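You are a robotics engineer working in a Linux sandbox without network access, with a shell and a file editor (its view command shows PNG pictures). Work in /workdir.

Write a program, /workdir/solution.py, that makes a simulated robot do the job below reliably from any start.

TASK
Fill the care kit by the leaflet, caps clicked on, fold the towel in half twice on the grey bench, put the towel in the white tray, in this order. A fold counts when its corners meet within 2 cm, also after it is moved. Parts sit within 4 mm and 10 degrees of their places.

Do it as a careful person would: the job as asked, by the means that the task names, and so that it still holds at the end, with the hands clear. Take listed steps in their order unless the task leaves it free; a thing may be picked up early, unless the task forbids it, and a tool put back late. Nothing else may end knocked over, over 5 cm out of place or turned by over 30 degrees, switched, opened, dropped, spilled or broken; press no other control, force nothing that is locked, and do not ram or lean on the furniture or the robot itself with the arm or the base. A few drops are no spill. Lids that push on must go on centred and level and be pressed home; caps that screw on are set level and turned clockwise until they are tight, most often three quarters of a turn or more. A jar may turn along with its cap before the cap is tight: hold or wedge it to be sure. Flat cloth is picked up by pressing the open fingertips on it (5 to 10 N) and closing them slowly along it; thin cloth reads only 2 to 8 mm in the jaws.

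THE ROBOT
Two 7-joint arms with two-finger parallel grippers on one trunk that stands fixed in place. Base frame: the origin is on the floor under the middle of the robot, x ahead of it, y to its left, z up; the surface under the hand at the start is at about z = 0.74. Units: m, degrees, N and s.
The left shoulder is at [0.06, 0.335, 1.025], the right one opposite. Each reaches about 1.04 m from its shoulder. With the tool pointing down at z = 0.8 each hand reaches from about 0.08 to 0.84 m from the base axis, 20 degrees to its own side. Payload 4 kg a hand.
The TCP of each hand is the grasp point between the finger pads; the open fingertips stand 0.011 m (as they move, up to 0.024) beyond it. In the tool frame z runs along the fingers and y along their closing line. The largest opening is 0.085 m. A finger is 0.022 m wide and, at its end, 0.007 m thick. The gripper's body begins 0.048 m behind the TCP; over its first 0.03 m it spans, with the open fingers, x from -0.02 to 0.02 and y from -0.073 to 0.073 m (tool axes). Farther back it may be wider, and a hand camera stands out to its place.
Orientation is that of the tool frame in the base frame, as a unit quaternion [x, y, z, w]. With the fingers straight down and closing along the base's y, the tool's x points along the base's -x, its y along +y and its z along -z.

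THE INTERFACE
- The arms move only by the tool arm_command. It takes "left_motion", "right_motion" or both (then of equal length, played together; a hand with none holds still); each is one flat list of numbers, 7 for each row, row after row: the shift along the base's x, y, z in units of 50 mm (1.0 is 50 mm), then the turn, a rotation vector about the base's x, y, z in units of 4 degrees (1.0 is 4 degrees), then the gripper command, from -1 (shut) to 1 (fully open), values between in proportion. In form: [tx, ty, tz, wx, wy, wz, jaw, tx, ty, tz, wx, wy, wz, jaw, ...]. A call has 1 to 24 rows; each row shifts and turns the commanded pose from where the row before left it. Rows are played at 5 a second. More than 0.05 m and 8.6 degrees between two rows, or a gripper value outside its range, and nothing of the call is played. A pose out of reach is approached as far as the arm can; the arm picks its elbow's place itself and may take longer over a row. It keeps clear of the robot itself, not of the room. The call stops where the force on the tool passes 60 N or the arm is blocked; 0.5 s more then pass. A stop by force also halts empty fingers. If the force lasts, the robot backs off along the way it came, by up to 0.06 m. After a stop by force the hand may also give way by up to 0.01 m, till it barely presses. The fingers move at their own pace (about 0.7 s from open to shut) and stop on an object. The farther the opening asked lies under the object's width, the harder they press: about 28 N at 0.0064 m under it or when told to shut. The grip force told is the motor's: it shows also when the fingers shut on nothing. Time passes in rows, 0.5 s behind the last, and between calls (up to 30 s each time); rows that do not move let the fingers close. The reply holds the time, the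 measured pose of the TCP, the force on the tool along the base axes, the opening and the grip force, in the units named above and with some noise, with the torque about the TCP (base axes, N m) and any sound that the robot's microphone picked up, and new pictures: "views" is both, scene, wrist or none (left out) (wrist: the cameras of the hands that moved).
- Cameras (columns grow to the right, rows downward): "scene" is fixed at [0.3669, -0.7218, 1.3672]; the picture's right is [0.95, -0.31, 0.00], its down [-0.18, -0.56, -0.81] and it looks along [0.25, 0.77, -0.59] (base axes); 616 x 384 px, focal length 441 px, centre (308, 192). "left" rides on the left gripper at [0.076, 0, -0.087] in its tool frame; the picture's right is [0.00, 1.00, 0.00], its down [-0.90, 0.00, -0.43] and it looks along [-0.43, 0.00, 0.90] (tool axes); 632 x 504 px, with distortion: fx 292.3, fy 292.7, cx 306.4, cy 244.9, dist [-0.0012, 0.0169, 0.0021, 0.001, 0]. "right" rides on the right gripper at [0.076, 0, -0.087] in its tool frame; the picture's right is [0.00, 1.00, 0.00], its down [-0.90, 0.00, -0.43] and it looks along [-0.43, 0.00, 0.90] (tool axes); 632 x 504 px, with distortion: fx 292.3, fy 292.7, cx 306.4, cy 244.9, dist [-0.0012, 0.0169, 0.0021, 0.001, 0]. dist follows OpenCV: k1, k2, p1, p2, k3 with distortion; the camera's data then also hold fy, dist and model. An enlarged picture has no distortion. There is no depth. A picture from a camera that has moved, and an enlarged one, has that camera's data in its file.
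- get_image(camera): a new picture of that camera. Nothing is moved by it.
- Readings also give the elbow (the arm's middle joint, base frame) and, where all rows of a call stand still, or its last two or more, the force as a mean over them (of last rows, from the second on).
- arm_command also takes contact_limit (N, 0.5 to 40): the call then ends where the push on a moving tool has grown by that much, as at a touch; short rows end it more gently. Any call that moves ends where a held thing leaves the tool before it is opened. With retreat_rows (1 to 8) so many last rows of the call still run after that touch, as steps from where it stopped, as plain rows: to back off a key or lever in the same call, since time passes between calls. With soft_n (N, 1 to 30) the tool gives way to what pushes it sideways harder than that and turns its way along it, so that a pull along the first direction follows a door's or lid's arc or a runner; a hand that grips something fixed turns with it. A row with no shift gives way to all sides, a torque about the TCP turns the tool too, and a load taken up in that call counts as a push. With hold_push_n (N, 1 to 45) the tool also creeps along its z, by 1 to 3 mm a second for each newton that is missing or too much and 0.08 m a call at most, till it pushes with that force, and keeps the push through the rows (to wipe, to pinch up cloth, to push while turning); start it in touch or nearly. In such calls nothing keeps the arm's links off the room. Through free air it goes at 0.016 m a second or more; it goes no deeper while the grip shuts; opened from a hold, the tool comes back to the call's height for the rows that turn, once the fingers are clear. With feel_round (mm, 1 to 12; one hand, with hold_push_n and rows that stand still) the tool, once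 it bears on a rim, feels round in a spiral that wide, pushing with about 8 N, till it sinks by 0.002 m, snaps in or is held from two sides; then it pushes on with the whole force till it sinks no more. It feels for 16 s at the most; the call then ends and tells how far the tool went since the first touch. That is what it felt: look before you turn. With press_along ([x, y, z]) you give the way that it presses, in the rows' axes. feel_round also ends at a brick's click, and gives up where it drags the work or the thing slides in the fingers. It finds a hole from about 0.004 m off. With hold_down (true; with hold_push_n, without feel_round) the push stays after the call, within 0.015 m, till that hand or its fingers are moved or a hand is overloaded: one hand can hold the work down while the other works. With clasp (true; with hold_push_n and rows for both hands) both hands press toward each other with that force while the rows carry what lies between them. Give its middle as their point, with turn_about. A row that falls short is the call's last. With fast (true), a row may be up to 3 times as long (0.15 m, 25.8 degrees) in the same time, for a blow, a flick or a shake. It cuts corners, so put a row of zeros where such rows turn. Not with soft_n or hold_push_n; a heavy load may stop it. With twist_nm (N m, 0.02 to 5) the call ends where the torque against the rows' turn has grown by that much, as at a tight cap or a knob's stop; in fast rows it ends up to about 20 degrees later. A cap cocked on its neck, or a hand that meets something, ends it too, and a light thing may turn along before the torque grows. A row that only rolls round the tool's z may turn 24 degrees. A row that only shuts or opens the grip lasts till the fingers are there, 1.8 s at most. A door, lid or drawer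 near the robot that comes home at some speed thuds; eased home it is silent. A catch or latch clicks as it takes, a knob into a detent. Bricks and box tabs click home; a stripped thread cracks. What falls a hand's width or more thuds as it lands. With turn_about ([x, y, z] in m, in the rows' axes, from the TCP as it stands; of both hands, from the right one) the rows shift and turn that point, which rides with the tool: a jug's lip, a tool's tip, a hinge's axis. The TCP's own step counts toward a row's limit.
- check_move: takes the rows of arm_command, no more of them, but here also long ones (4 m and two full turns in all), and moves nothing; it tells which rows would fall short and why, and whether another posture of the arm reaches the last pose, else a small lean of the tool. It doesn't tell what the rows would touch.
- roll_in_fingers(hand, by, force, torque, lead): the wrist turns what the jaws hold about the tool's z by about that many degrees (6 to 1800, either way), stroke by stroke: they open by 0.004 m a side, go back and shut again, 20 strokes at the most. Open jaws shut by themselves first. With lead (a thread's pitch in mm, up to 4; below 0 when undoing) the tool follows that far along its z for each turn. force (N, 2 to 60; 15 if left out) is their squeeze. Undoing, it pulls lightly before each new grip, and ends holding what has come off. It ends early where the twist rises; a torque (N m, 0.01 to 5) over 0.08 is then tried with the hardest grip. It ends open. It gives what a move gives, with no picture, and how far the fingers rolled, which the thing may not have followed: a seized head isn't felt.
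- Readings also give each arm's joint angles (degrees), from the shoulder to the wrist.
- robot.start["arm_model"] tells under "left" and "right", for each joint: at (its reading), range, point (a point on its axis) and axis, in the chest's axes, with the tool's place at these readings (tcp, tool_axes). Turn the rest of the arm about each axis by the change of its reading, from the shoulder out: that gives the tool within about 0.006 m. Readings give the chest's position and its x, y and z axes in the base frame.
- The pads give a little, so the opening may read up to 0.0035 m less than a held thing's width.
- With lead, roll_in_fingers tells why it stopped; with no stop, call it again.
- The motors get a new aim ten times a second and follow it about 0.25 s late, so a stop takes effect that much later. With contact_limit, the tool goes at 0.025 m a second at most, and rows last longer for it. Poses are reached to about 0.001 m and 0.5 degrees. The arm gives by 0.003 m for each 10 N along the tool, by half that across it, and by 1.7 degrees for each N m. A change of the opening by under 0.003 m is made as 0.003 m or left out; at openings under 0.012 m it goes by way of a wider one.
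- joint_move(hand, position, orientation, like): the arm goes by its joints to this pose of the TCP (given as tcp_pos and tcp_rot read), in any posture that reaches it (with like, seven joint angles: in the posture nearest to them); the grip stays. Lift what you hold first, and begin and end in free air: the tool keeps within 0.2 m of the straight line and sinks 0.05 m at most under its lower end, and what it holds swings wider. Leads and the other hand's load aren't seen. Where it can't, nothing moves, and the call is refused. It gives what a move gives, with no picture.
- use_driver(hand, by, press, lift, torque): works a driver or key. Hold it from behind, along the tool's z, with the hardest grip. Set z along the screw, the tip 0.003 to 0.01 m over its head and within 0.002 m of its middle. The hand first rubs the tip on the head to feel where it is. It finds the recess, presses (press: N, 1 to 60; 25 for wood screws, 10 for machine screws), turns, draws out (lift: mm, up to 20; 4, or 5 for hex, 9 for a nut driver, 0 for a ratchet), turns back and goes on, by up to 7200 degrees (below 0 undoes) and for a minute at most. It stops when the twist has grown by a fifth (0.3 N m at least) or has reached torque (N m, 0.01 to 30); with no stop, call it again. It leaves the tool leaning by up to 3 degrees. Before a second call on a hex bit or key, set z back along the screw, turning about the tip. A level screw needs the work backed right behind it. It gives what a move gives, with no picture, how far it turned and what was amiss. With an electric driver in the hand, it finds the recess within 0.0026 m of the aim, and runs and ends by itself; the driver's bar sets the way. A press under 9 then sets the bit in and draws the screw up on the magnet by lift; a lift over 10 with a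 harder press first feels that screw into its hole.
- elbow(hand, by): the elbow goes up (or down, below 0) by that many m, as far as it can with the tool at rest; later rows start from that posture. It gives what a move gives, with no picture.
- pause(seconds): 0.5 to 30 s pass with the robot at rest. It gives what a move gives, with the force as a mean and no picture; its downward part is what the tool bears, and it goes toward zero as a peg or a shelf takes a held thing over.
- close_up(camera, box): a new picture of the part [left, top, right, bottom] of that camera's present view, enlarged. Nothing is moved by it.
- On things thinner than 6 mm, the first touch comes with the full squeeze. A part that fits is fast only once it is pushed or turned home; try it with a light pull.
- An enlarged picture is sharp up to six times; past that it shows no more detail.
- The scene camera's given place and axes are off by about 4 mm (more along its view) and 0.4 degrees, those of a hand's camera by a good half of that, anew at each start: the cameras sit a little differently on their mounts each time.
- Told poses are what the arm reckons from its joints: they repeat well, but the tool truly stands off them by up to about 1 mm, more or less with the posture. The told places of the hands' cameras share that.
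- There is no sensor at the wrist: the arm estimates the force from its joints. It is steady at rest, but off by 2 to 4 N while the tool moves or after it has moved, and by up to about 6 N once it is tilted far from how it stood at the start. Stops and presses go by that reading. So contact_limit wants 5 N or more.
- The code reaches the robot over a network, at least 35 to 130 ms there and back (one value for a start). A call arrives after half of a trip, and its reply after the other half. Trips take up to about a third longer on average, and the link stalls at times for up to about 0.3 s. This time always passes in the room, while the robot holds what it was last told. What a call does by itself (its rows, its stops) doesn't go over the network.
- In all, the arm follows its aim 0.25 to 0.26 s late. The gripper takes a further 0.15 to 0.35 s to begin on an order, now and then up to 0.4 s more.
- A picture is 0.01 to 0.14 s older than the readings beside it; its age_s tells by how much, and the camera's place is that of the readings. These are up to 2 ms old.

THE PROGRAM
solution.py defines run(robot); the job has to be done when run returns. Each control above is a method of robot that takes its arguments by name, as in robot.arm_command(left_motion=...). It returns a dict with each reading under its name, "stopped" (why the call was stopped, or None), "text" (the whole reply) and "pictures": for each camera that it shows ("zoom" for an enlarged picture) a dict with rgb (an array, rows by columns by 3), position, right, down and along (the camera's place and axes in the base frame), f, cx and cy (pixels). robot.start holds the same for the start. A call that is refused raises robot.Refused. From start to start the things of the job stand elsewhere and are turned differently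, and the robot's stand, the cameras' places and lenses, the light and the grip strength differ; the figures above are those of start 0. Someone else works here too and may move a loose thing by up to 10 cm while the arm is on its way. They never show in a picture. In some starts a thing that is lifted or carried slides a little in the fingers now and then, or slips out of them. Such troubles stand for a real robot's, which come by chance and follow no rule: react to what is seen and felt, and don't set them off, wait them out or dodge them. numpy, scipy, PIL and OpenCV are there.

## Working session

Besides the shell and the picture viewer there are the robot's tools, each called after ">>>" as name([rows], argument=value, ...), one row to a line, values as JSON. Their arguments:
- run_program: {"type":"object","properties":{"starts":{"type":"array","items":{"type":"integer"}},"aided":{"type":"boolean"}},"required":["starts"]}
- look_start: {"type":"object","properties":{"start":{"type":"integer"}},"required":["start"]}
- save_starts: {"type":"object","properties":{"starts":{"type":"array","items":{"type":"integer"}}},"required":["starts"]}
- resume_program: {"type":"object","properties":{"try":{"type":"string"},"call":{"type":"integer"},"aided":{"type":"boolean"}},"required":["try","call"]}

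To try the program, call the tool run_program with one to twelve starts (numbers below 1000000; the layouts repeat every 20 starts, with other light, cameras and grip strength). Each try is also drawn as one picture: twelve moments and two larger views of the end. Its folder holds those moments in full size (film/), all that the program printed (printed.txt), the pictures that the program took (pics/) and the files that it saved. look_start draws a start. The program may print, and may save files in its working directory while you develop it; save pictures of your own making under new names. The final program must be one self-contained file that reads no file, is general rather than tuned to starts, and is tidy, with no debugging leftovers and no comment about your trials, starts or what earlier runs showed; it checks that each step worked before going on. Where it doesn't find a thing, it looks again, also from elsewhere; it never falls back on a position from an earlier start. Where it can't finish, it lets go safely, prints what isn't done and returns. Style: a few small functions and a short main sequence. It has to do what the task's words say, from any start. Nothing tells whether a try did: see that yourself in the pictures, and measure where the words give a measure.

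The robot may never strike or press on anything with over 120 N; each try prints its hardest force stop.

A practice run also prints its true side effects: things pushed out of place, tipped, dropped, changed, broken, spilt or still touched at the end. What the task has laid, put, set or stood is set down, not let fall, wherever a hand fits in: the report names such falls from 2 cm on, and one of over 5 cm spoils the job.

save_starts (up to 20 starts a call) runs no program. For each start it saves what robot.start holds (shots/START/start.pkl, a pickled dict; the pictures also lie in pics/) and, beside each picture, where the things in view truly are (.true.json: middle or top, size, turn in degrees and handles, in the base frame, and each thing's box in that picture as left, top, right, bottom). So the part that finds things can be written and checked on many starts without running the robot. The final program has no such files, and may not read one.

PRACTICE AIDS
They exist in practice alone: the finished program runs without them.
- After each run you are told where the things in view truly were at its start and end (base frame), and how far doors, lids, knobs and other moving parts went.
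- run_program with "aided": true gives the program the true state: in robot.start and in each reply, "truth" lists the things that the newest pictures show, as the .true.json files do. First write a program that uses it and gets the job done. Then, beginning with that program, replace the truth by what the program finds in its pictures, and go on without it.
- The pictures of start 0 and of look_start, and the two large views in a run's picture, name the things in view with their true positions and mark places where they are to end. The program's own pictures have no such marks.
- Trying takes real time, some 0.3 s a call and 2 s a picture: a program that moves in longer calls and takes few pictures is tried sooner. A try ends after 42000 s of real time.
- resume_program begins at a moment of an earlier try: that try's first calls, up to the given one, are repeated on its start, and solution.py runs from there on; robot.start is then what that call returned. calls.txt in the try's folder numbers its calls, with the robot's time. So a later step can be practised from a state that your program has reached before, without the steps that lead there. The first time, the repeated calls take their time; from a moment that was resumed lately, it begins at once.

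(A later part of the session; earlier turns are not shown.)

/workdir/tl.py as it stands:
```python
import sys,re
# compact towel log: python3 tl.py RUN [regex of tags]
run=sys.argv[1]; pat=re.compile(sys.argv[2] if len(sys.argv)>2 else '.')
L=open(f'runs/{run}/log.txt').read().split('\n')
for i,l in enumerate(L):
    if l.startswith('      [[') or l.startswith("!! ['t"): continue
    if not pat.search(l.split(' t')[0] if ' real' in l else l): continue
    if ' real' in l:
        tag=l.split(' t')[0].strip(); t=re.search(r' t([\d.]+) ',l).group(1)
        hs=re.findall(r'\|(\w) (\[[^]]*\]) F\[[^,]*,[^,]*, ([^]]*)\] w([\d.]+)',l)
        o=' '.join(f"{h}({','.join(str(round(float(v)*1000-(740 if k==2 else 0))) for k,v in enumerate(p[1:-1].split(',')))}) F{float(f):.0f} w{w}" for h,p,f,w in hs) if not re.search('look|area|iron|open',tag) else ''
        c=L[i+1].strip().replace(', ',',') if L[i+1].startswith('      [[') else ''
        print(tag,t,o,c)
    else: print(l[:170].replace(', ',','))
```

```bash
cd /workdir && cat src/b_kit.py
```

```text
# ---------------------------------------------------------------- the kit

BENCH_Z = 0.74
FLOOR_Z = BENCH_Z + 0.004
RIM_Z = BENCH_Z + 0.022
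TRAY_HALF = np.array([0.100, 0.155])
FOAM_EDGE = 0.0422
INSIDE = TRAY_HALF - 0.0025
HOLE_Z = FLOOR_Z + 0.002
CLEAR_Z = FLOOR_Z + 0.108
HOVER_Z = CLEAR_Z + 0.025
JAW_PLAY = 0.014
HUES = {"red": 2, "orange": 28, "yellow": 50, "green": 124, "blue": -141, "purple": -87}


class Part:
    """A round part. Its shape is a list of rings (height, radius, colour up to the next ring), in mm.
    It goes into the foam hole at hole, in the tray's frame, or onto the part named by onto."""

    def __init__(self, name, shape, grip, hole=None, onto=None, seat=0.0):
        self.name, self.onto = name, onto
        self.rings = np.array([ring[:2] for ring in shape]) / 1000
        self.colours = [ring[2] for ring in shape]
        self.mark = next(colour for colour in self.colours if colour in HUES)
        self.height = self.rings[-1, 0]
        self.grip, self.seat = grip / 1000, seat / 1000
        self.width = 2 * self.radius(self.grip)
        self.hole = None if hole is None else np.array(hole) / 1000

    def radius(self, above):
        """The largest radius from a height upward."""
        z, r = self.rings.T
        return max(np.interp(above, z, r), r[z >= above].max(initial=0.0)) if above < self.height else 0.0


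def cap_shape(radius, height, colour):
    return [(0, radius, colour), (height - 1.3, radius, colour), (height, radius - 1.3, colour)]


PARTS = [
    Part("mist bottle", [(0, 15, "white"), (20, 15, "blue"), (46, 15, "white"), (50, 15, "white"), (55, 9.3, "white"),
                         (63, 9, "white"), (64, 6, "white"), (74, 5.6, "white")], 27, hole=(-64, 124.2)),
    Part("blower", [(0, 17.5, "black"), (20, 17.5, "black"), (30, 20.7, "black"), (40, 21, "black"), (50, 18.5, "black"),
                    (58, 12.5, "black"), (63, 6, "red"), (92, 2, "red")], 30, hole=(0, 123.7)),
    Part("dropper", [(0, 11.5, "white"), (20, 11.5, "green"), (38, 11.5, "white"), (40, 11.5, "white"), (44, 6.5, "white"),
                     (50, 6.3, "white"), (53, 3.2, "white"), (60, 1.7, "white")], 22, hole=(64, 123.8)),
    Part("swab tube", [(0, 13, "yellow"), (24, 13, "yellow"), (52, 13, "white"), (62, 13, "white")], 32, hole=(64, 70.3)),
    Part("brush", [(0, 10, "purple"), (34, 10, "purple"), (36, 7.7, "white"), (42.5, 7.5, "white"), (43, 5.7, "black"),
                   (51, 6.4, "black"), (58, 4.2, "black")], 21, hole=(0, 68.3)),
    Part("grease pot", [(0, 16, "white"), (16, 16, "orange"), (25, 16, "white"), (27, 16, "white"), (28, 13.5, "white"),
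                        (34, 13.3, "white")], 19, hole=(-64, 70.4)),
    Part("purple cap", cap_shape(10, 26, "purple"), 8, onto="brush", seat=36),
    Part("orange lid", cap_shape(16.5, 11, "orange"), 2.5, onto="grease pot", seat=28),
    Part("green cap", cap_shape(9, 20, "green"), 5, onto="dropper", seat=44),
    Part("blue cap", cap_shape(12, 24, "blue"), 7, onto="mist bottle", seat=54),
]
PART = {part.name: part for part in PARTS}


def from_tray(tray, xy):
    """Base-frame places of points in the frame of a tray at (x, y, yaw); the foam is toward its +y."""
    xy = np.asarray(xy, float)
    return tray[:2] + xy[..., :1] * heading(tray[2]) + xy[..., 1:2] * heading(tray[2] + 90)


def to_tray(tray, xy):
    return (np.asarray(xy)[..., :2] - tray[:2]) @ np.array([heading(tray[2]), heading(tray[2] + 90)]).T


def foam_template(yaw, cell):
    """The foam with its holes and a margin round it, as a plan."""
    middle = (FOAM_EDGE + INSIDE[1]) / 2
    xy = to_tray(np.array([0.0, 0.0, yaw]), Plan((0, 0), 0.13, cell, 0.0).points)
    beyond = (np.abs(xy) - [INSIDE[0], INSIDE[1] - middle]).max(axis=-1)
    image = np.where(beyond < 0, 1.0, -1.0) * (beyond < 0.018)
    for part in PARTS:
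        if part.hole is not None:
            image[np.linalg.norm(xy - part.hole + [0.0, middle], axis=-1) < part.rings[0, 1]] = 0.0
    return image.astype(np.float32), middle


def find_tray(picture):
    """The tray's (x, y, yaw) from its foam and rim, or None."""
    plan = Plan((0.55, -0.2), 0.7, 0.004, RIM_Z)
    rgb = balanced(picture, blur=1.5)
    foam = (np.abs(np.log(rgb[..., 2] / rgb[..., 0]) - 0.17) < 0.13) & (np.abs(rgb[..., 1] - 0.48) < 0.27)
    foam = plan.draw(picture, foam.astype(np.float32) - 0.4) * in_view(picture, project(picture, plan.points))
    guesses = []
    for yaw in range(0, 180, 4):
        template, middle = foam_template(yaw, plan.cell)
        fit = cv2.matchTemplate(foam, template / np.abs(template).sum(), cv2.TM_CCORR)
        index = np.array(np.unravel_index(fit.argmax(), fit.shape)) + len(template) // 2
        guesses += [(fit.max(), (*plan.place(index) - middle * heading(y + 90), y)) for y in (yaw, yaw + 180)]
    fits = [fit_tray([picture], np.array(tray), np.zeros(6), 0.012) for _, tray in sorted(guesses)[-4:]]
    tray, _, share = max(fits, key=lambda fit: fit[2])
    return tray if share > 0.6 else None


def remounted(picture, mount):
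    """The picture with its camera shifted and turned in its own axes."""
    axes = np.array([picture["right"], picture["down"], picture["along"]])
    right, down, along = Rotation.from_rotvec(mount[3:]).as_matrix().T @ axes
    return dict(picture, position=picture["position"] + mount[:3] @ axes, right=right, down=down, along=along)


def in_view(picture, pixels):
    """Which pixels lie in the picture and clear of the fingers."""
    rows, columns = picture["rgb"].shape[:2]
    fingers = (pixels[..., 1] > picture["cy"] + 25) & ("dist" in picture)
    return (pixels > 2).all(axis=-1) & (pixels < [columns - 2, rows - 2]).all(axis=-1) & ~fingers


def tray_edges(picture, tray, reach):
    """Where the steps from dark to light at the rim and the foam are seen: model points, pixels and
    normals in m a pixel. Also how many of the model's points were in view."""
    xs, ys = np.linspace(-0.085, 0.085, 30), np.linspace(-0.14, 0.14, 50)
    foam_z = FLOOR_Z if to_tray(tray, picture["position"])[1] < FOAM_EDGE else RIM_Z
    model = np.array([(side * INSIDE[0], y, RIM_Z, side, 0) for side in (-1, 1) for y in ys]
                     + [(x, side * INSIDE[1], RIM_Z, 0, side) for side in (-1, 1) for x in xs]
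                     + [(x, FOAM_EDGE, foam_z, 0, -1) for x in xs])
    points = at_height(from_tray(tray, model), model[:, 2])
    outward = at_height(from_tray(tray * [0, 0, 1], model[:, 3:]), 0.0)
    offsets = np.linspace(-reach, reach, 41)
    lines = project(picture, points[:, None] + offsets[:, None] * outward[:, None])
    rise = np.gradient(sample(cv2.GaussianBlur(picture["rgb"].mean(axis=2), (0, 0), 0.7), lines), offsets, axis=1)
    peak = rise.argmax(axis=1)
    weight = np.maximum(rise - 0.5 * rise.max(axis=1, keepdims=True), 0) * (np.abs(offsets - offsets[peak, None]) < 0.0015)
    found = points + outward * (weight @ offsets / (weight.sum(axis=1) + 1e-9))[:, None]
    pixels = project(picture, found)
    tangent = project(picture, found + 0.001 * np.cross(outward, UP)) - pixels
    scale = np.linalg.norm(found - picture["position"], axis=1) / picture["f"] / (np.linalg.norm(tangent, axis=1) + 1e-9)
    visible = in_view(picture, lines).all(axis=1)
    seen = visible & (peak > 1) & (peak < 39) & (rise.max(axis=1) > 12 * np.percentile(picture["rgb"][::8, ::8], 80))
    return model[seen, :3], pixels[seen], (tangent[:, ::-1] * [-1, 1] * scale[:, None])[seen], visible.sum()


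def fit_tray(pictures, tray, mount, reach):
    """The tray's pose, the camera's mounting error (refined only from several pictures),
    and the share of the edges in view that agree with them."""
    steps = np.diag([0.001, 0.001, 0.4, 0.001, 0.001, 0.001, 0.003, 0.003, 0.003])[:9 if len(pictures) > 1 else 3]
    state = np.r_[tray, mount]
    for width in (reach, max(reach / 2, 0.003), 0.003, 0.002):
        edges = [tray_edges(remounted(picture, state[3:]), state[:3], width) for picture in pictures]

        def gaps(trial):
            return 1000 * np.concatenate([
                ((project(remounted(picture, trial[3:]), at_height(from_tray(trial, model), model[:, 2])) - pixels) * normals).sum(axis=1)
                for picture, (model, pixels, normals, _) in zip(pictures, edges)])

        def misfit(change):
            trial, soft = state + change @ steps, 200 * width
            return np.r_[soft * np.arctan(gaps(trial) / soft), 0.2 * change[:3], 500 * trial[3:6], 400 * trial[6:]]

        state = state + least_squares(misfit, np.zeros(len(steps)), max_nfev=15).x @ steps
    return state[:3], state[3:], np.sum(np.abs(gaps(state)) < 1.5) / (sum(edge[3] for edge in edges) + 15)


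def colour_maps(picture):
    """For each colour's name, how much each pixel looks like it, from 0 to 1."""
    rgb = np.log(balanced(picture, blur=0.6))
    warm, lime = rgb[..., 0] - rgb[..., 1:].mean(axis=-1), 0.866 * (rgb[..., 1] - rgb[..., 2])
    hue = np.degrees(np.arctan2(lime, warm))
    vivid = np.clip((np.hypot(warm, lime) - 0.15) / 0.1, 0, 1)
    dark = np.clip((-0.75 - rgb.max(axis=-1)) / 0.3, 0, 1)
    maps = {name: vivid * np.exp(-(wrap(hue - own) / 18) ** 4) for name, own in HUES.items()}
    return dict(maps, black=dark, white=(1 - vivid) * (1 - dark))


def likeness(part, picture, feet):
    """For each foot place, how well the part's colours fit there (up to 1), and whether it is in view."""
    if "maps" not in picture:
        picture["maps"] = colour_maps(picture)
    maps = picture["maps"]
    sight = picture["position"] - feet - part.height / 2 * UP
    sight /= np.linalg.norm(sight, axis=1, keepdims=True)
    facing = np.arctan2(sight[:, 1], sight[:, 0])[:, None]

    def seen(colour, z, r, angles):
        turn = facing + np.radians(angles)
        points = feet[:, None] + np.stack([r * np.cos(turn), r * np.sin(turn), np.full(turn.shape, z)], axis=-1)
        return sample(maps[colour], project(picture, points)).mean(axis=1)

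    sums = {colour: np.zeros((2, len(feet))) for colour in part.colours}
    rings = np.vstack([part.rings, [part.height, 0.0]])
    for colour, low, high in zip(part.colours, rings, rings[1:]):
        area = np.maximum((high - low)[0] * np.linalg.norm(sight[:, :2], axis=1) - (high - low)[1] * sight[:, 2], 0.0)
        for share in (0.25, 0.75):
            sums[colour] += [area * seen(colour, *(low + share * (high - low)), [-50, -20, 20, 50]), area]
    score = np.prod([(0.1 + 0.9 * total / (area + 1e-5)) ** (0.5 if colour == "white" else 1)
                     for colour, (total, area) in sums.items()], axis=0)
    z = part.rings[part.colours.index(part.mark), 0]
    around = seen(part.mark, z, part.radius(z) + 0.005, [-90, -45, 0, 45, 90]) * 0.7
    around += seen(part.mark, part.height, part.radius(z) + 0.005, [-135, 135, 180]) * 0.3
    return score * (1 - around), in_view(picture, project(picture, feet + part.height / 2 * UP))


def edge_field(image, soft):
    """Edges as vectors of doubled direction, so that their polarity does not count."""
    image = cv2.GaussianBlur(image.astype(np.float32), (0, 0), 1.5)
    gy, gx = np.gradient(image, axis=(0, 1))
    field = np.stack([(gx * gx - gy * gy).sum(axis=-1), (2 * gx * gy).sum(axis=-1)], axis=-1)
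    size = np.sqrt(np.linalg.norm(field, axis=-1, keepdims=True))
    return field / (size * (size + soft) + 1e-9)


def fit_part(part, picture, foot, axes=((1, 0, 0), (0, 1, 0)), reach=0.006):
    """The foot's place, shifted along two axes till the part's outline lies on the picture's edges,
    and how strong those edges are (up to 1)."""
    turn = np.radians(np.arange(0, 360, 7.5))
    hidden = RIM_Z - HOLE_Z if foot[2] == HOLE_Z else 0.0
    rings = np.array([at_height(r * np.stack([np.cos(turn), np.sin(turn)], axis=1), max(z, hidden)) for z, r in part.rings])
    middle = part.height * 0.6 * UP
    pixel = np.linalg.norm(foot + middle - picture["position"]) / picture["f"] / 3
    for margin in (int(reach / pixel), 5):
        circles = project(picture, foot + rings)
        corner = np.floor(circles.min(axis=(0, 1))) - 4
        size = np.minimum(3 * (np.ceil(circles.max(axis=(0, 1))) + 4 - corner), 900).astype(int)
        drawing = np.zeros((size[1], size[0], 8), np.float32)
        for k, colour in enumerate(part.colours):
            hull = cv2.convexHull(np.round(((circles[k:k + 2].reshape(-1, 2) - corner) * 3 - 0.5) * 16).astype(np.int32))
            drawing[cv2.fillConvexPoly(np.zeros(size[::-1], np.uint8), hull, 1, shift=4) > 0] = np.eye(8)[part.colours.index(colour)]
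        template = edge_field(drawing, 1.0)
        grid = (np.moveaxis(np.indices(size + 2 * margin), 0, -1).transpose(1, 0, 2) - margin + 0.5) / 3 + corner
        fit = cv2.matchTemplate(edge_field(sample(np.sqrt(picture["rgb"].astype(np.float32)), grid), 0.25), template, cv2.TM_CCORR)
        peak = np.array(np.unravel_index(fit.argmax(), fit.shape))
        near = np.linalg.norm(np.moveaxis(np.indices(fit.shape), 0, -1) - peak, axis=-1) < 4
        shift = (np.array(ndimage.center_of_mass(near * np.maximum(fit - 0.85 * fit.max(), 1e-9)))[::-1] - margin) / 3
        slopes = (project(picture, foot + middle + 0.001 * np.array(axes)) - project(picture, foot + middle)) / 0.001
        foot = foot + np.linalg.solve(slopes.T, shift) @ np.array(axes)
    return foot, fit.max() / np.linalg.norm(template, axis=-1).sum()


def find_part(part, pictures, tray, others):
    """Where the part stands in or round the tray, clear of the other parts' feet, or None."""
    feet = Plan(tray[:2], 0.29, 0.003, BENCH_Z).points.reshape(-1, 3)
    within = to_tray(tray, feet)
    feet[:, 2] = np.select([(np.abs(within) > TRAY_HALF).any(axis=1), within[:, 1] < FOAM_EDGE], [BENCH_Z, FLOOR_Z], RIM_Z)
    if part.hole is not None:
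        feet[np.linalg.norm(within - part.hole, axis=1) < 0.004, 2] = HOLE_Z
    for foot in others:
        feet = feet[np.linalg.norm(feet[:, :2] - foot[:2], axis=1) > part.width / 2 + 0.008]
    scores, seen = np.transpose([np.hstack([likeness(part, picture, some) for some in np.array_split(feet, 3)])
                                 for picture in pictures], (1, 0, 2))
    score = (scores * seen).sum(axis=0) / np.maximum(seen.sum(axis=0), (len(pictures) + 1) / 2)
    found = []
    for _ in range(3):
        k = score.argmax()
        fits = [fit_part(part, picture, feet[k]) for picture, visible in zip(pictures, seen[:, k]) if visible]
        if fits:
            foot, edges = max(fits, key=lambda fit: fit[1])
            found.append((score[k] * edges ** 2, foot))
        score[np.linalg.norm(feet - feet[k], axis=1) < 0.015] = 0.0
    worth, foot = max(found, key=lambda f: f[0], default=(0.0, None))
    print("  found", part.name, [round(float(f[0]), 3) for f in found])
    return foot if worth > 0.03 else None


def see_part(part, picture, foot, **options):
    """The foot's exact place if the part stands about there, else None."""
    foot, edges = fit_part(part, picture, foot, **options)
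    like, visible = likeness(part, picture, foot[None])
    print("  see", part.name, round(float(edges), 2), round(float(like[0]), 2))
    return foot if edges > 0.25 and like[0] > 0.15 else None


def grip_pose(part, foot, yaw, tilt):
    """The pose that grips a standing part, with the hand tilted toward its camera by tilt degrees."""
    p = pose(foot, yaw, tilt * heading(yaw), part.width + JAW_PLAY)
    low_corner = 0.011 * abs(np.sin(np.radians(tilt)))
    return changed(p, (part.grip + low_corner) * UP - finger_length(part.width) * rotation(p).apply(UP))


def hand_gaps(xy, grip, opening, posts):
    """For each box of a hand turned as in grip: how far above the fingertips it begins, and its level
    distance to each post (x, y, top, radius) when the fingertips stand at xy."""
    half, axes = opening / 2, np.array([-heading(grip[3]), heading(grip[3] + 90)])
    slope = np.sin(np.radians(-grip[4:6] @ axes[0]))
    d = (posts[:, :2] - xy[..., None, :2]) @ axes.T
    for rise, out, *size in ((0.0, 0.0, 0.011, half + 0.008), (0.022, 0.0, 0.014, half + 0.018), (0.036, 0.0, 0.02, half + 0.031),
                             (0.06, 0.0, 0.02, 0.068), (0.078, 0.0, 0.05, 0.068), (0.078, 0.06, 0.05, 0.068)):
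        beyond = np.abs(d - [out + (rise + 0.01) * slope, 0.0]) - size
        yield rise - out * slope - (size[0] - 0.011) * abs(slope), np.linalg.norm(np.maximum(beyond, 0.0), axis=-1) - posts[:, 3]


def low_route(part, hand, grip, source, target, posts):
    """Places for a held part's foot that lead from over source, where the hand's pose is grip,
    to over target as low as the posts allow."""
    plan = Plan((source + target) / 2, np.linalg.norm(source - target) / 2 + 0.03, 0.005, source[2])
    reach = np.linalg.norm(plan.points[..., None, :2] - posts[:, :2], axis=-1) - posts[:, 3] - part.radius(0.0)
    needed = np.max([np.where(gap < 0.009, posts[:, 2] - rise - part.grip, RIM_Z).max(axis=-1, initial=RIM_Z)
                     for rise, gap in [(-part.grip, reach), *hand_gaps(plan.points, grip, part.width, posts)]], axis=0) + 0.006
    length = stretch(hand, grip, at_height(plan.points, needed) - source)
    awkward = (length < ARM_FOLDED) | (length > ARM_REACH)
    corners = plan.points[::2, ::2].reshape(-1, 3)[:, :2]
    heights, costs = [], 0.0
    for end in (source, target):
        cells = tuple(np.moveaxis(np.round(plan.index(np.linspace(end[:2], corners, 50))).astype(int), -1, 0))
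        heights.append(needed[cells].max(axis=0))
        costs += (np.linalg.norm(corners - end[:2], axis=1) + 0.02) * (heights[-1] - FLOOR_Z) + awkward[cells].sum(axis=0)
    k = np.argmin(costs)
    return [at_height(xy, z[k]) for xy, z in zip((source, corners[k], corners[k], target), np.repeat(heights, 2, axis=0))]


class Kit:
    """Fills the kit with the right hand."""

    def __init__(self, arms):
        self.arms, self.hand = arms, "right"
        self.mount = np.zeros(6)
        self.tray = None
        self.loose = {}
        self.placed = {}
        self.grip, self.offset = None, np.zeros(3)

    def go(self, *poses, **options):
        return self.arms.go(self.hand, *[within_reach(self.hand, p) for p in poses], **options)

    def look(self, *poses, **options):
        """Move, and return the hand's picture from there."""
        self.go(*poses, rest=1, views="wrist", **options)
        return remounted(self.arms.reply["pictures"][self.hand], self.mount)

    def rise(self, z):
        here = self.arms.pose[self.hand]
        if here[2] < z - 0.01:
            self.go(changed(here, z=min(here[2] + 0.04, z)), changed(here, z=z), step=0.03)

    def views_round(self, tray, distance):
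        """Pictures of a place from three sides, then of both ends of the tray from low down."""
        hand, opening = self.hand, self.arms.pose[self.hand][6]
        yaws = easy_yaw(hand, tray) + np.array([-95, 0, 95])
        if self.arms.pose[hand][3] > yaws[1]:
            yaws = yaws[::-1]
        poses = [view_pose(hand, at_height(from_tray(tray, [0.0, y]), RIM_Z), distance, yaw, lean, 16, opening)
                 for yaw, y, lean in zip(yaws, (0.0, -0.04, 0.0), (-10, -4, -10))]
        poses += [pose(at_height(from_tray(tray, [0.0, y]), HOVER_Z + distance - 0.3), yaw, opening=opening)
                  for yaw, y in ((yaws[2], -0.1), (yaws[2], 0.1), (yaws[1], 0.1))]
        self.rise(CLEAR_Z + 0.1)
        for p in poses:
            self.look(p, step=0.05)
            yield self.arms.reply["pictures"][hand]

    def survey_tray(self):
        """Find the tray, and measure it and the camera's mounting in pictures from all round it."""
        pictures = list(self.arms.reply.get("pictures", {}).values())[::-1]
        searches = [np.array([x, y, 0.0]) for x, y in ((0.5, -0.3), (0.45, 0.0), (0.45, -0.55))]
        for _ in range(6):
            found = next((tray for tray in map(find_tray, pictures) if tray is not None), None)
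            guess = self.tray if found is None else found
            if guess is None and not searches:
                break
            pictures = list(self.views_round(searches.pop(0), 0.42) if guess is None else self.views_round(guess, 0.32))
            self.tray = None
            if guess is not None:
                tray, mount, share = fit_tray(pictures, guess, self.mount, 0.012)
                print("survey", tray.round(4).tolist(), (mount * 1000).round(1), round(share, 2))
                if share > 0.7:
                    self.tray, self.mount = tray, mount
                    return [remounted(picture, mount) for picture in pictures[:3]]
        raise Failed("the tray was not found")

    def survey(self):
        """Find the tray and every part that is not yet in its place."""
        pictures = self.survey_tray()
        self.loose = {}
        for part in sorted(PARTS, key=lambda p: (p.name != "orange lid", p.onto is not None)):
            if part.name not in self.placed:
                foot = find_part(part, pictures, self.tray, self.feet().values())
                if foot is not None:
                    self.loose[part.name] = foot

    def feet(self):
        return dict(self.loose, **{name: at_height(from_tray(self.tray, p), p[2]) for name, p in self.placed.items()})

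    def place_of(self, part):
        if part.onto:
            return self.feet()[part.onto] + part.seat * UP
        return at_height(from_tray(self.tray, part.hole), HOLE_Z)

    def follow_tray(self, picture):
        """Measure the tray anew. False if it is no longer where it was."""
        tray, _, share = fit_tray([picture], self.tray, np.zeros(6), 0.005)
        print("  tray", ((tray - self.tray) * [1000, 1000, 1]).round(1), round(share, 2))
        if share > 0.5:
            self.tray = tray
        return share > 0.5

    def posts(self, *without):
        """The parts as upright posts: x, y, top and radius."""
        return np.array([(*foot[:2], foot[2] + z, PART[name].radius(z - 0.005))
                         for name, foot in self.feet().items() if name not in without
                         for z in np.arange(PART[name].height, 0.0, -0.005)]).reshape(-1, 4)

    def choose_grip(self, part, source, target):
        """The yaw and tilt that reach both places and keep the hand clearest of the walls and the other parts."""
        wall = [(x, y) for x in np.linspace(-1, 1, 41) for y in (-1, 1, FOAM_EDGE / INSIDE[1])]
        wall += [(x, y) for x in (-1, 1) for y in np.linspace(-1, 1, 61)]
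        posts = np.vstack([self.posts(part.name, part.onto), [(*xy, RIM_Z - 0.003, 0.0) for xy in from_tray(self.tray, wall * INSIDE)]])
        way = np.linspace(0.0, target - source, 6)
        way = np.vstack([way, way + 0.08 * UP])
        choices = []
        for yaw in easy_yaw(self.hand, source) + np.arange(-120, 121, 4.0):
            for tilt in sorted(range(-21, 22, 3), key=abs):
                grip = grip_pose(part, source, yaw, tilt)
                length = stretch(self.hand, grip, way)
                strain = max(ARM_FOLDED + 0.006 - length.min(), length.max() + 0.004 - ARM_REACH, 0.0)
                if strain == 0.0:
                    break
            gap = min(gap[posts[:, 2] > foot[2] + part.grip + rise - 0.003].min(initial=0.012)
                      for foot in (source, target) for rise, gap in hand_gaps(foot, grip, grip[6], posts))
            choices.append((gap - 10 * strain - 3e-4 * abs(tilt) - 1e-5 * abs(yaw - self.arms.pose[self.hand][3]), yaw, tilt))
        print("  grip", np.round(max(choices), 4).tolist())
        return max(choices)[1:]

    def holds(self, part):
        return abs(self.arms.width(self.hand) - part.width) < 0.004

    def holding(self, foot):
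        """The pose that has the held part's foot at a place."""
        return np.r_[foot - rotation(self.grip).apply(self.offset), self.grip[3:]]

    def pick(self, part):
        """Look at the part from above and again between the fingers, then grip it. Returns its place."""
        foot = self.loose[part.name]
        turn = self.choose_grip(part, foot, self.place_of(part))
        self.rise(HOVER_Z)
        foot = see_part(part, self.look(changed(grip_pose(part, foot, *turn), z=HOVER_Z), step=0.05), foot)
        if foot is None:
            return None
        grip = grip_pose(part, foot, *turn)
        self.go(changed(grip, 0.05 * UP), step=0.03)
        picture = self.look(grip, step=0.01, contact_limit=10)
        foot = None if self.arms.reply["stopped"] else see_part(part, picture, foot, reach=0.004)
        if foot is None:
            return None
        self.grip = changed(grip, opening=part.width - 0.007)
        self.go(self.grip)
        self.offset = rotation(grip).inv().apply(foot - self.arms.position(self.hand)) * [1, 0, 1]
        return foot if self.holds(part) else None

    def carry(self, part, source, target):
        """Take the held part from over one place to over another. Returns the picture from there."""
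        route = low_route(part, self.hand, self.holding(source), source, target, self.posts(part.name))
        print("  route", [round(float(p[2] - FLOOR_Z), 3) for p in route[1:3]])
        return self.look(*map(self.holding, route), step=0.02)

    def aim(self, part, picture):
        """Where the held part's foot has to go, by the picture from just over its place; None if
        the part is askew in the fingers or the place is not there."""
        turn = rotation(self.arms.pose[self.hand])
        held = self.arms.position(self.hand) + turn.apply(self.offset)
        seen = see_part(part, picture, held, axes=(turn.apply([0, 1, 0]), UP), reach=0.01)
        if seen is None or not self.follow_tray(picture):
            return None
        target = self.place_of(part)
        if part.onto:
            base = see_part(PART[part.onto], picture, self.feet()[part.onto], reach=0.003)
            target = target if base is None else base + part.seat * UP
        print("  aim", (turn.inv().apply([seen - held, target - self.place_of(part)]) * 1000).round(1).tolist())
        self.note(part, target - seen)
        return target - (seen - held) * [1, 1, seen[2] < held[2] - 0.003]

    def note(self, part, shift):
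        pass

    def lower(self, goal, force, step=0.004):
        """Go down to a touch. Returns how far above the goal that was."""
        self.go(changed(goal, -0.006 * UP), step=step, contact_limit=force)
        return self.arms.position(self.hand)[2] - goal[2]

    def snapped(self):
        return "snap" in self.arms.reply["text"]

    def put(self, part, target):
        """Lower the held part into its hole or onto its neck. Returns whether it went home."""
        goal = self.holding(target)
        self.go(changed(goal, z=self.arms.pose[self.hand][2]))
        above = self.lower(goal, 7)
        print("  above", round(above, 4))
        if above > 0.006:
            self.go(self.arms.pose[self.hand], rest=2, hold_push_n=8, feel_round=4, press_along=[0.0, 0.0, -1.0])
            self.arms.sync(self.hand)
            print("  felt")
        if part.onto and not self.snapped():
            self.lower(changed(self.arms.pose[self.hand], z=goal[2] - 0.008), 15, 0.002)
        return self.snapped() or not part.onto

    def release(self, part):
        """Let go and go up. Returns the picture from there."""
        self.go(changed(self.arms.pose[self.hand], opening=part.width + JAW_PLAY))
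        here = self.arms.pose[self.hand]
        return self.look(changed(here, 0.04 * UP), changed(here, z=HOVER_Z), step=0.03)

    def press(self, part):
        """Press a cap home with the shut fingertips. Returns whether it clicked."""
        top = within_reach(self.hand, pose(self.place_of(part) + (part.height + finger_length(0.0)) * UP, self.grip[3], opening=0.0))
        top[:2] -= finger_length(0.0) * rotation(top).apply(UP)[:2]
        self.go(changed(top, z=HOVER_Z), rest=1)
        self.go(changed(top, 0.015 * UP), step=0.02)
        for force in (30, 40):
            self.lower(changed(top, -0.025 * UP), force, 0.003)
            if self.snapped():
                break
        clicked = self.snapped()
        self.rise(HOVER_Z)
        return clicked

    def fit(self, part):
        """One try at bringing a part to its place, checked by eye."""
        source = self.pick(part)
        if source is None:
            self.release(part)
            return False
        picture = self.carry(part, source, self.place_of(part))
        target = self.aim(part, picture) if self.holds(part) else None
        if target is None:
            if self.holds(part):
                self.carry(part, self.place_of(part), source)
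                self.lower(self.holding(source), 7)
            self.release(part)
            return False
        del self.loose[part.name]
        home = self.put(part, target)
        picture = self.release(part)
        self.follow_tray(picture)
        foot = see_part(part, picture, self.place_of(part))
        if foot is None or np.linalg.norm(foot - self.place_of(part)) > 0.004 or not (home or self.press(part)):
            return False
        self.placed[part.name] = np.r_[to_tray(self.tray, foot), foot[2]]
        return True

    def fill(self):
        self.survey()
        for part in PARTS:
            for _ in range(4):
                print(part.name)
                if part.name in self.loose and self.fit(part):
                    break
                self.survey()
            else:
                raise Failed(f"the {part.name} is not in its place")
```

```bash
cd /workdir && ls runs | tr '\n' ' '; echo; cat exp_lay.py; ls runs/018_*/ | head -30
```

```text
002_start15 003_start15 004_start15 005_start15 006_start15 006_start4 006_start9 007_start15 008_start4 009_start1 009_start15 009_start18 009_start2 009_start4 009_start8 010_start1 010_start15 010_start18 010_start2 010_start4 010_start8 011_start4 011_start9 012_start0 012_start13 012_start7 012_start8 013_start0 013_start13 013_start7 013_start8 014_start21 014_start22 014_start23 014_start25 014_start26 014_start27 014_start30 014_start31 015_start24 015_start28 015_start29 015_start30 015_start32 015_start33 015_start36 015_start37 016_start28 016_start30 017_start28 017_start30 017_start47 017_start52 018_start1 018_start15 018_start18 018_start2 018_start4 018_start8 019_start1 019_start15 019_start18 019_start2 019_start4 019_start8 020_start8 021_start8 022_start8 023_start8 024_start8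 025_start8 026_start8 027_start8 028_start8 029_start1 030_start1 031_start1 032_start8 033_start8 034_start1 034_start10 034_start18 034_start4 034_start7 034_start8 035_start10 036_start10 
import sys; sys.path.insert(0,'/workdir')
from exp_fold2 import *
def run(robot):
  try:
    arms=Arms(robot); dev.watch(robot,arms); tw=Towel(arms,[0.39,0.11]); v=pop(); dev.log(v); X=np.array([1.,0]); Y=np.array([0,1.]); on=X
    for h in HANDS: arms.pose[h][6]=0.
    YY={'left':225,'right':135}; d={h:unit(X+SIDE[h]*Y) for h in HANDS}; bot={'left':1,'right':2}
    c0=(arms.pose['left'][:2]+arms.pose['right'][:2])/2; c0[0]=0.56; span=0.261
    def at(c,z,s): return {h:tp(h,c+SIDE[h]*Y*s/2,z,YY[h]) for h in HANDS}
    tw.glide(at(c0,0.32,span),speed=0.02)
    arms.move(at(c0,0.32,span+0.08),step=0.005,contact_limit=5)
    span=np.linalg.norm(arms.pose['left'][:2]-arms.pose['right'][:2])-0.004; dev.log('span',round(span,3))
    arms.move(at(c0,0.28,span),step=0.02,rest=4); tw.note('hung')
    if v=='fast':
        G=[at(c0-a*on,z,span) for a,z in((0.09,0.255),(0.16,0.19),(0.18,0.145),(0.18,0.135))]
        arms.play({h:[g[h] for g in G] for h in HANDS},fast=True)
    else:
        tw.glide(at(c0-0.12*on,0.24,span),at(c0-0.18*on,0.135,span),speed=0.02)
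    tw.note('half')
    for angles in((75,60,45),(30,15),(3,)):
        c=C(tw); G=[]
        for a in angles:
            E={h:c[bot[h]]-0.018*on-0.003*SIDE[h]*Y-0.128*(1-np.cos(np.radians(a)))*on for h in HANDS}; m=(E['left']+E['right'])/2; w=E['left']-E['right']; w*=min(1,span/np.linalg.norm(w))
            G.append({h:tp(h,m+SIDE[h]*w/2,0.003+0.125*np.sin(np.radians(a)),YY[h]) for h in HANDS})
        tw.glide(*G,speed=0.02); tw.note('back')
    jaws(tw,{h:(on,0) for h in HANDS},0.,0.05,3)
    arms.move({h:changed(arms.pose[h],0.04*UP) for h in HANDS},step=0.02,views='wrist'); tw.note('off')
    tw.look([0.46,0.17])
  except robot.Refused as e: dev.log('REFUSED',e)
runs/018_start1/:
calls.txt
film
film.png
joints.jsonl
log.txt
pics
printed.txt
solution.py

runs/018_start15/:
calls.txt
film
film.png
joints.jsonl
log.txt
pics
printed.txt
solution.py

runs/018_start18/:
calls.txt
film
film.png
joints.jsonl
log.txt
pics
printed.txt
solution.py
```

```bash
cd /workdir && python3 - <<'E'
import json,glob
f=sorted(glob.glob('shots/10/**/*.true.json',recursive=True))
print(f)
d=json.load(open(f[0]))
L=d if isinstance(d,list) else d.get('things',d)
for t in L:
    if 'towel' in str(t.get('name')) or 'bench' in str(t.get('name')) or 'tray' in str(t.get('name')): print(t)
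E
ls runs/035_start10; tail -5 runs/035_start10/log.txt; tail -5 runs/035_start10/calls.txt | cut -c1-200
```

```text
['shots/10/pics/000_left.true.json', 'shots/10/pics/000_right.true.json', 'shots/10/pics/000_scene.true.json']
{'name': 'white tray', 'centre': [0.36, -0.478, 0.751], 'size': [0.2, 0.31, 0.022], 'yaw': 17.0, 'tilt': 0, 'foot_top_z': [0.74, 0.762], 'box': [-29, 40, 81, 238]}
{'name': 'towel', 'centre': [0.396, -0.045, 0.769], 'corners': [[0.33, 0.012, 0.741], [0.337, -0.144, 0.741], [0.516, -0.076, 0.75], [0.454, 0.051, 0.752]], 'top_z': 0.84, 'own_corners': [[0.502, -0.066, 0.744], [0.443, 0.029, 0.741], [0.315, -0.055, 0.741], [0.375, -0.122, 0.741]], 'lies_open': 0.28, 'box': [201, 93, 368, 287]}
{'name': 'grey bench', 'top': [0.598, -0.386, 0.74], 'size': [1.285, 0.792], 'yaw': 90.0}
{'name': 'white tray', 'top': [0.376, -0.531, 0.744], 'size': [0.192, 0.192], 'yaw': 17.0}
calls.txt
film
film.png
joints.jsonl
log.txt
pics
printed.txt
solution.py
      [[550, -16, 19], [533, 7, 34], [540, -12, 1], [538, -8, 5]] 0.27 0.775
off        t134.2 real626 stop=None |l [0.494, -0.022, 0.87] F[0.7, -0.9, 0.3] w17.6 |r [0.453, -0.315, 1.02] F[0.3, 0.0, -0.5] w85.1
      [[554, -16, 19], [530, -7, 24], [540, -12, 1], [538, -8, 4]] 0.27 0.774
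fold2      t136.2 real630 stop=None |l [0.432, 0.066, 1.091] F[-0.1, -1.8, 0.6] w85.1 |r [0.494, -0.315, 1.02] F[0.9, -0.2, -0.2] w85.1
      [[554, -16, 19], [530, -7, 24], [540, -12, 1], [538, -8, 4]] 0.27 0.774
56 130.5 s close_up
57 132.1 s arm_command
58 134.2 s arm_command
59 134.2 s close_up
60 136.2 s arm_command
```

```bash
cd /workdir && grep -n "def fold" -A42 runs/018_start8/solution.py | head -80; grep -n "def fold" -A30 old_c_towel1.py | head -60; for s in 1 15 18 2 4 8; do echo == $s; python3 tl.py 018_start$s 'look|FOLD|fold|open' | tail -7 | cut -c1-220; done
```

```text
== 1
look area 0.0827 89.3  [[563,270,1],[289,309,1],[281,15,8],[568,25,1]] 0.97 0.761
open 109.4  [[580,304,1],[300,313,1],[290,16,2],[561,11,1]] 0.92 0.756
open 132.1  [[412,325,5],[399,309,1],[406,9,7],[428,29,3]] 0.52 0.763
fold1 area 0.0454 139.3  [[411,323,5],[397,304,1],[417,5,7],[432,27,5]] 0.53 0.758
open 157.7  [[428,320,5],[393,214,4],[371,202,8],[429,28,7]] 0.34 0.782
fold2 area 0.0291 164.8  [[420,310,5],[383,184,4],[363,171,6],[436,16,7]] 0.35 0.779
open 177.5  [[423,302,6],[385,177,4],[365,165,7],[428,5,6]] 0.36 0.781
== 15
open 83.2  [[593,267,1],[310,245,9],[325,-48,10],[590,-8,1]] 0.97 0.754
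look area 0.0815 88.9  [[593,268,2],[310,245,9],[325,-48,10],[590,-8,1]] 0.97 0.754
open 110.4  [[575,275,1],[296,246,25],[294,-25,19],[563,-15,1]] 0.94 0.765
open 134.2  [[415,273,10],[411,251,26],[408,-38,8],[430,-11,6]] 0.5 0.766
fold1 area 0.0428 140.0  [[415,273,10],[411,251,26],[408,-38,8],[430,-11,6]] 0.5 0.766
open 157.9  [[559,225,8],[523,216,14],[464,126,1],[527,127,1]] 0.25 0.784
fold2 area 0.0213 163.7  [[558,224,8],[522,214,13],[464,126,1],[527,127,1]] 0.25 0.782
== 18
look area 0.0747 85.9  [[537,431,5],[292,394,1],[284,124,11],[571,173,1]] 0.88 0.757
open 106.0  [[593,413,2],[337,377,6],[328,99,14],[611,135,1]] 0.95 0.764
open 132.2  [[438,420,10],[417,393,14],[413,111,10],[432,140,8]] 0.5 0.759
fold1 area 0.0417 139.5  [[436,417,8],[417,389,14],[430,107,11],[447,136,9]] 0.5 0.758
open 157.9  [[562,359,6],[431,302,13],[415,306,1],[538,281,10]] 0.32 0.781
fold2 area 0.0288 165.1  [[591,342,7],[437,279,17],[422,294,1],[544,270,11]] 0.34 0.785
open 178.8  [[642,314,1],[462,276,9],[460,291,2],[572,219,12]] 0.24 0.853
== 2
look area 0.0815 91.6  [[408,314,1],[366,32,15],[649,-31,2],[627,233,1]] 0.96 0.755
open 110.9  [[343,266,3],[342,-19,15],[629,-37,2],[583,222,1]] 0.97 0.756
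open 134.1  [[391,264,1],[409,-25,15],[412,-26,2],[437,267,1]] 0.53 0.756
fold1 area 0.0442 141.2  [[402,268,1],[412,-23,14],[412,-24,1],[441,269,1]] 0.53 0.755
open 159.1  [[399,163,1],[427,100,5],[617,163,1],[588,219,1]] 0.35 0.778
fold2 area 0.0298 166.2  [[403,157,1],[430,98,4],[618,163,1],[591,199,27]] 0.35 0.777
open 178.0  [[405,146,1],[434,83,4],[615,173,1],[603,191,9]] 0.35 0.773
== 4
open 81.7  [[623,314,1],[390,325,1],[360,33,1],[635,18,2]] 0.93 0.759
look area 0.0792 87.4  [[623,314,1],[390,325,1],[360,33,1],[635,18,2]] 0.93 0.758
open 107.5  [[624,325,1],[345,312,1],[344,16,2],[619,27,1]] 0.96 0.755
open 129.4  [[409,321,1],[411,312,3],[406,15,6],[417,23,13]] 0.51 0.756
fold1 area 0.0434 135.2  [[409,321,1],[411,312,3],[406,15,6],[417,23,13]] 0.51 0.756
open 153.6  [[532,272,5],[422,212,1],[422,199,1],[500,146,1]] 0.32 0.779
fold2 area 0.0268 159.4  [[532,272,5],[423,212,1],[422,199,1],[500,146,1]] 0.32 0.779
== 8
open 88.8  [[535,258,1],[268,236,14],[276,-56,1],[554,-19,1]] 0.96 0.755
look area 0.0826 96.2  [[549,262,1],[286,229,14],[305,-63,1],[589,-22,1]] 0.97 0.754
open 118.7  [[513,282,1],[242,253,16],[243,-34,2],[521,-9,1]] 0.94 0.756
open 143.9  [[496,152,1],[255,119,14],[425,-111,1],[480,37,1]] 0.54 0.774
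fold1 area 0.0451 151.4  [[496,152,1],[255,119,14],[424,-111,1],[480,37,1]] 0.55 0.773
open 169.3  [[473,203,1],[302,162,8],[280,161,18],[446,46,2]] 0.32 0.803
fold2 area 0.0261 174.9  [[473,203,1],[303,160,9],[281,159,18],[446,44,1]] 0.32 0.803
```

```bash
cd /workdir && cat runs/018_start8/solution.py; grep -n "def " old_c_towel1.py; python3 tl.py 018_start1 | sed -n '/look area 0.0827/,/fold1/p' | cut -c1-220;  python3 tl.py 018_start18 | sed -n '/look area 0.0747/,/fold1/p' | cut -c1-220
```

```text
import sys; sys.path.insert(0,'/workdir')
import sol, dev
from sol import *
dev.install(sol)
def quad(tw,centre,tag):
    pts,area=tw.look(centre); tw.note(tag+f' area {area:.4f}')
    best=sorted(sorted(tips(pts),key=lambda t:-t.quality)[:4],key=lambda t:t.index)
    dev.log([(t.place.round(3).tolist(), round(t.angle), round(float(t.quality), 2)) for t in best])
    box=cv2.boxPoints(cv2.minAreaRect((pts*1000).astype(np.float32)))/1000
    return box.astype(float)
def mids(c,axis):
    m=(c+np.roll(c,1,axis=0))/2; k=np.argsort(m[:,axis]); return m[k[0]],m[k[-1]]
def run(robot):
    arms=Arms(robot); s=dev.start_no(); dev.watch(robot,arms)
    bx,by=dev.BENCH[s%20]
    tw=Towel(arms,[bx-0.396+0.19,by+0.6425-0.19])
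    tw.iron,tw.bite={1:(True,.036),4:(False,.036),8:(True,.028),15:(False,.028),18:(True,.036),2:(True,.044)}[s%20]
    c=tw.spread(dev.truth(robot.start,'towel')['centre'][:2])
    if c is None: c=quad(tw,tw.spot,'notflat')
    mid=np.array([np.clip(0.48,tw.spot[0]-0.03,tw.spot[0]+0.06),tw.spot[1]])
    tw.fold(*mids(c,1),mid+[0.057,0],90,np.array([1.,0]),1)
    c=quad(tw,mid,'fold1')
    tw.fold(*mids(c,0),mid+[0,-0.08],0,np.array([0,-1.]),2)
    c=quad(tw,mid,'fold2')
    e=mids(c,1)[0]; inward=unit(c.mean(axis=0)-e); ang=wrap(bearing(inward)-90)
    hold=Hold(['right'],e,ang,0.,e,ang)
    tw.pinch(hold,e+inward*0.02,ang,4,0.044)
    tw.glide(hold.poses(e+inward*0.12,ang,0.17),speed=0.02); tw.note('carried')
    robot.get_image(camera='left'); robot.get_image(camera='scene')
    tw.lay(hold,mid+[0,-0.1],0,np.array([0,-1.]),0.13,4,0.02)
    quad(tw,mid,'end')
10:def towel_mask(picture):
25:def outline(plan, mask):
39:def line_through(points):
47:def crossing(p, u, q, v):
54:    def __init__(self, points, index):
71:def tips(points):
78:def pair_worth(points, a, b):
88:def flat_corners(points, area):
100:    def __init__(self, arms, bench_z, spot):
103:    def look(self, centre):
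114:    def touch_pose(self, xy, yaw, lean, opening, up=0.0):
121:    def pair_poses(self, points, yaw, lean, opening, up=0.0, flat=True):
133:    def pinch(self, poses, layers=1):
152:    def note(self, tag):
155:    def take_pair(self, a, b):
167:    def tip_places(self):
171:    def side_by_side(self, x, up, span, yaw):
175:    def glide(self, *goals, speed=0.025):
188:    def lift_taut(self, a, b):
206:    def seen_corner(self, hand, near, inward):
215:    def spread_pass(self, a, b, fold):
245:    def let_go(self, hands, onward):
251:    def spread(self, centre):
look area 0.0827 63.4  [[548,268,1],[287,315,3],[288,20,10],[573,37,1]] 0.96 0.763
[([0.291,0.019],99,0.68),([0.575,0.034],88,0.96),([0.574,0.284],110,0.29),([0.29,0.317],84,0.7)]
down 68.9 l(306,294,25) F10 w36.7 r(306,38,24) F7 w36.4 [[548,268,1],[287,315,4],[289,20,9],[573,37,1]] 0.96 0.763
shut 71.0 l(306,294,27) F10 w2.7 r(307,39,26) F9 w6.0 [[547,281,1],[305,312,1],[309,23,12],[561,37,1]] 0.88 0.761
lifted 74.6 l(615,292,345) F0 w2.7 r(610,38,345) F-1 w2.4 [[583,300,63],[614,306,316],[611,21,327],[612,36,55]] 0.12 1.073
span 0.271
laid 82.5 l(309,302,30) F1 w2.7 r(309,32,29) F2 w2.4 [[563,270,1],[308,309,1],[308,13,13],[568,25,1]] 0.92 0.761
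open 84.1  [[563,270,1],[289,309,1],[288,13,8],[568,25,1]] 0.96 0.761
!! fell short {'left': [0.264,0.302,0.77,270.0,-0.991,0.132,0.04],'right': [0.264,0.031,0.77,270.0,0.0,0.0,0.04]}
ironed 85.4  [[563,270,1],[289,309,1],[280,15,6],[568,25,1]] 0.97 0.761
look area 0.0827 89.3  [[563,270,1],[289,309,1],[281,15,8],[568,25,1]] 0.97 0.761
[([0.282,0.013],84,0.87),([0.568,0.022],91,0.95),([0.574,0.287],107,0.45),([0.293,0.31],84,0.77)]
down 94.2 l(307,289,25) F7 w36.4 r(297,32,24) F5 w36.4 [[563,270,1],[289,309,1],[281,15,7],[568,25,1]] 0.97 0.761
shut 96.2 l(308,288,26) F10 w2.4 r(298,32,26) F6 w2.7 [[558,285,1],[307,308,1],[297,15,7],[546,19,1]] 0.88 0.757
lifted 100.0 l(613,292,344) F-0 w2.4 r(610,39,345) F-0 w2.7 [[576,277,54],[613,309,316],[612,25,326],[583,36,86]] 0.14 1.077
span 0.264
laid 107.8 l(310,299,31) F1 w2.4 r(310,33,28) F-0 w2.7 [[580,304,1],[309,317,4],[310,17,11],[561,11,1]] 0.88 0.76
open 109.4  [[580,304,1],[300,313,1],[290,16,2],[561,11,1]] 0.92 0.756
!! fell short {'left': [0.264,0.299,0.77,270.0,-0.989,0.145,0.04],'right': [0.264,0.034,0.77,270.0,0.0,0.0,0.04]}
ironed 110.6  [[579,304,1],[300,313,1],[289,17,1],[560,11,1]] 0.93 0.756
notflat area 0.0802 114.7  [[579,304,1],[299,313,1],[290,16,1],[560,11,1]] 0.93 0.756
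[([0.279,0.015],79,0.69),([0.56,0.006],87,0.94),([0.58,0.3],77,0.62),([0.295,0.309],81,0.8)]
down 121.5 l(438,290,25) F9 w36.4 r(422,17,25) F4 w36.0 [[579,304,1],[293,313,1],[291,16,1],[560,11,1]] 0.93 0.756
shut 123.2 l(438,290,26) F9 w1.5 r(421,19,28) F6 w1.5 [[565,308,1],[301,307,1],[321,8,1],[536,12,1]] 0.83 0.755
hung 126.2 l(437,290,186) F-1 w1.5 r(421,18,187) F1 w1.5 [[412,311,30],[418,299,39],[419,2,27],[424,23,34]] 0.12 0.911
laid 130.6 l(538,302,32) F1 w1.5 r(536,31,33) F-0 w1.5 [[413,326,6],[398,309,1],[405,9,6],[428,29,3]] 0.53 0.757
open 132.1  [[412,325,5],[399,309,1],[406,9,7],[428,29,3]] 0.52 0.763
ironed 133.5  [[411,323,5],[397,304,1],[417,5,7],[432,26,5]] 0.53 0.758
fold1 area 0.0454 139.3  [[411,323,5],[397,304,1],[417,5,7],[432,27,5]] 0.53 0.758
look area 0.0747 85.9  [[537,431,5],[292,394,1],[284,124,11],[571,173,1]] 0.88 0.757
[([0.278,0.122],61,0.07),([0.566,0.171],93,0.92),([0.537,0.445],76,0.56),([0.276,0.409],86,0.7)]
down 91.2 l(522,427,24) F5 w36.0 r(546,186,25) F5 w36.0 [[537,455,1],[292,394,1],[284,124,11],[572,174,1]] 0.89 0.757
shut 93.3 l(523,427,26) F6 w2.3 r(545,186,26) F4 w2.6 [[514,453,1],[305,395,1],[300,118,10],[567,184,1]] 0.84 0.757
lifted 96.7 l(269,383,344) F0 w2.3 r(269,149,345) F-1 w2.3 [[269,410,317],[253,377,66],[245,100,72],[277,149,300]] 0.14 1.073
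span 0.251
laid 104.5 l(574,392,30) F-1 w2.3 r(575,140,30) F-1 w2.3 [[574,418,3],[337,377,6],[328,98,12],[596,144,1]] 0.89 0.764
open 106.0  [[593,413,2],[337,377,6],[328,99,14],[611,135,1]] 0.95 0.764
ironed 107.4  [[615,417,1],[343,375,13],[344,94,12],[633,135,1]] 0.95 0.764
!! fell short {'left': [0.62,0.392,0.87,270.0,0.0,0.0,0.04],'right': [0.62,0.141,0.87,270.0,5.334,4.533,0.04]}
notflat area 0.0809 113.1  [[613,419,1],[340,372,13],[350,91,12],[638,133,1]] 0.96 0.759
[([0.348,0.089],87,0.93),([0.628,0.136],111,0.2),([0.609,0.414],52,0.0),([0.338,0.385],90,0.53)]
down 120.4 l(467,390,24) F5 w36.0 r(488,115,25) F5 w36.0 [[613,419,1],[339,372,12],[351,90,12],[638,133,1]] 0.96 0.755
shut 122.7 l(468,390,26) F7 w2.6 r(488,115,26) F5 w2.3 [[596,421,1],[352,373,9],[369,86,10],[613,127,1]] 0.87 0.756
hung 125.8 l(467,389,187) F-2 w2.6 r(487,115,186) F-2 w2.3 [[462,404,31],[458,381,40],[462,101,37],[487,118,29]] 0.12 0.914
laid 130.6 l(537,404,33) F0 w2.6 r(538,130,32) F0 w2.3 [[438,421,9],[417,394,14],[414,109,8],[434,139,8]] 0.47 0.761
open 132.2  [[438,420,10],[417,393,14],[413,111,10],[432,140,8]] 0.5 0.759
ironed 133.7  [[436,417,8],[417,389,14],[431,106,11],[447,136,9]] 0.5 0.758
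fold1 area 0.0417 139.5  [[436,417,8],[417,389,14],[430,107,11],[447,136,9]] 0.5 0.758
```

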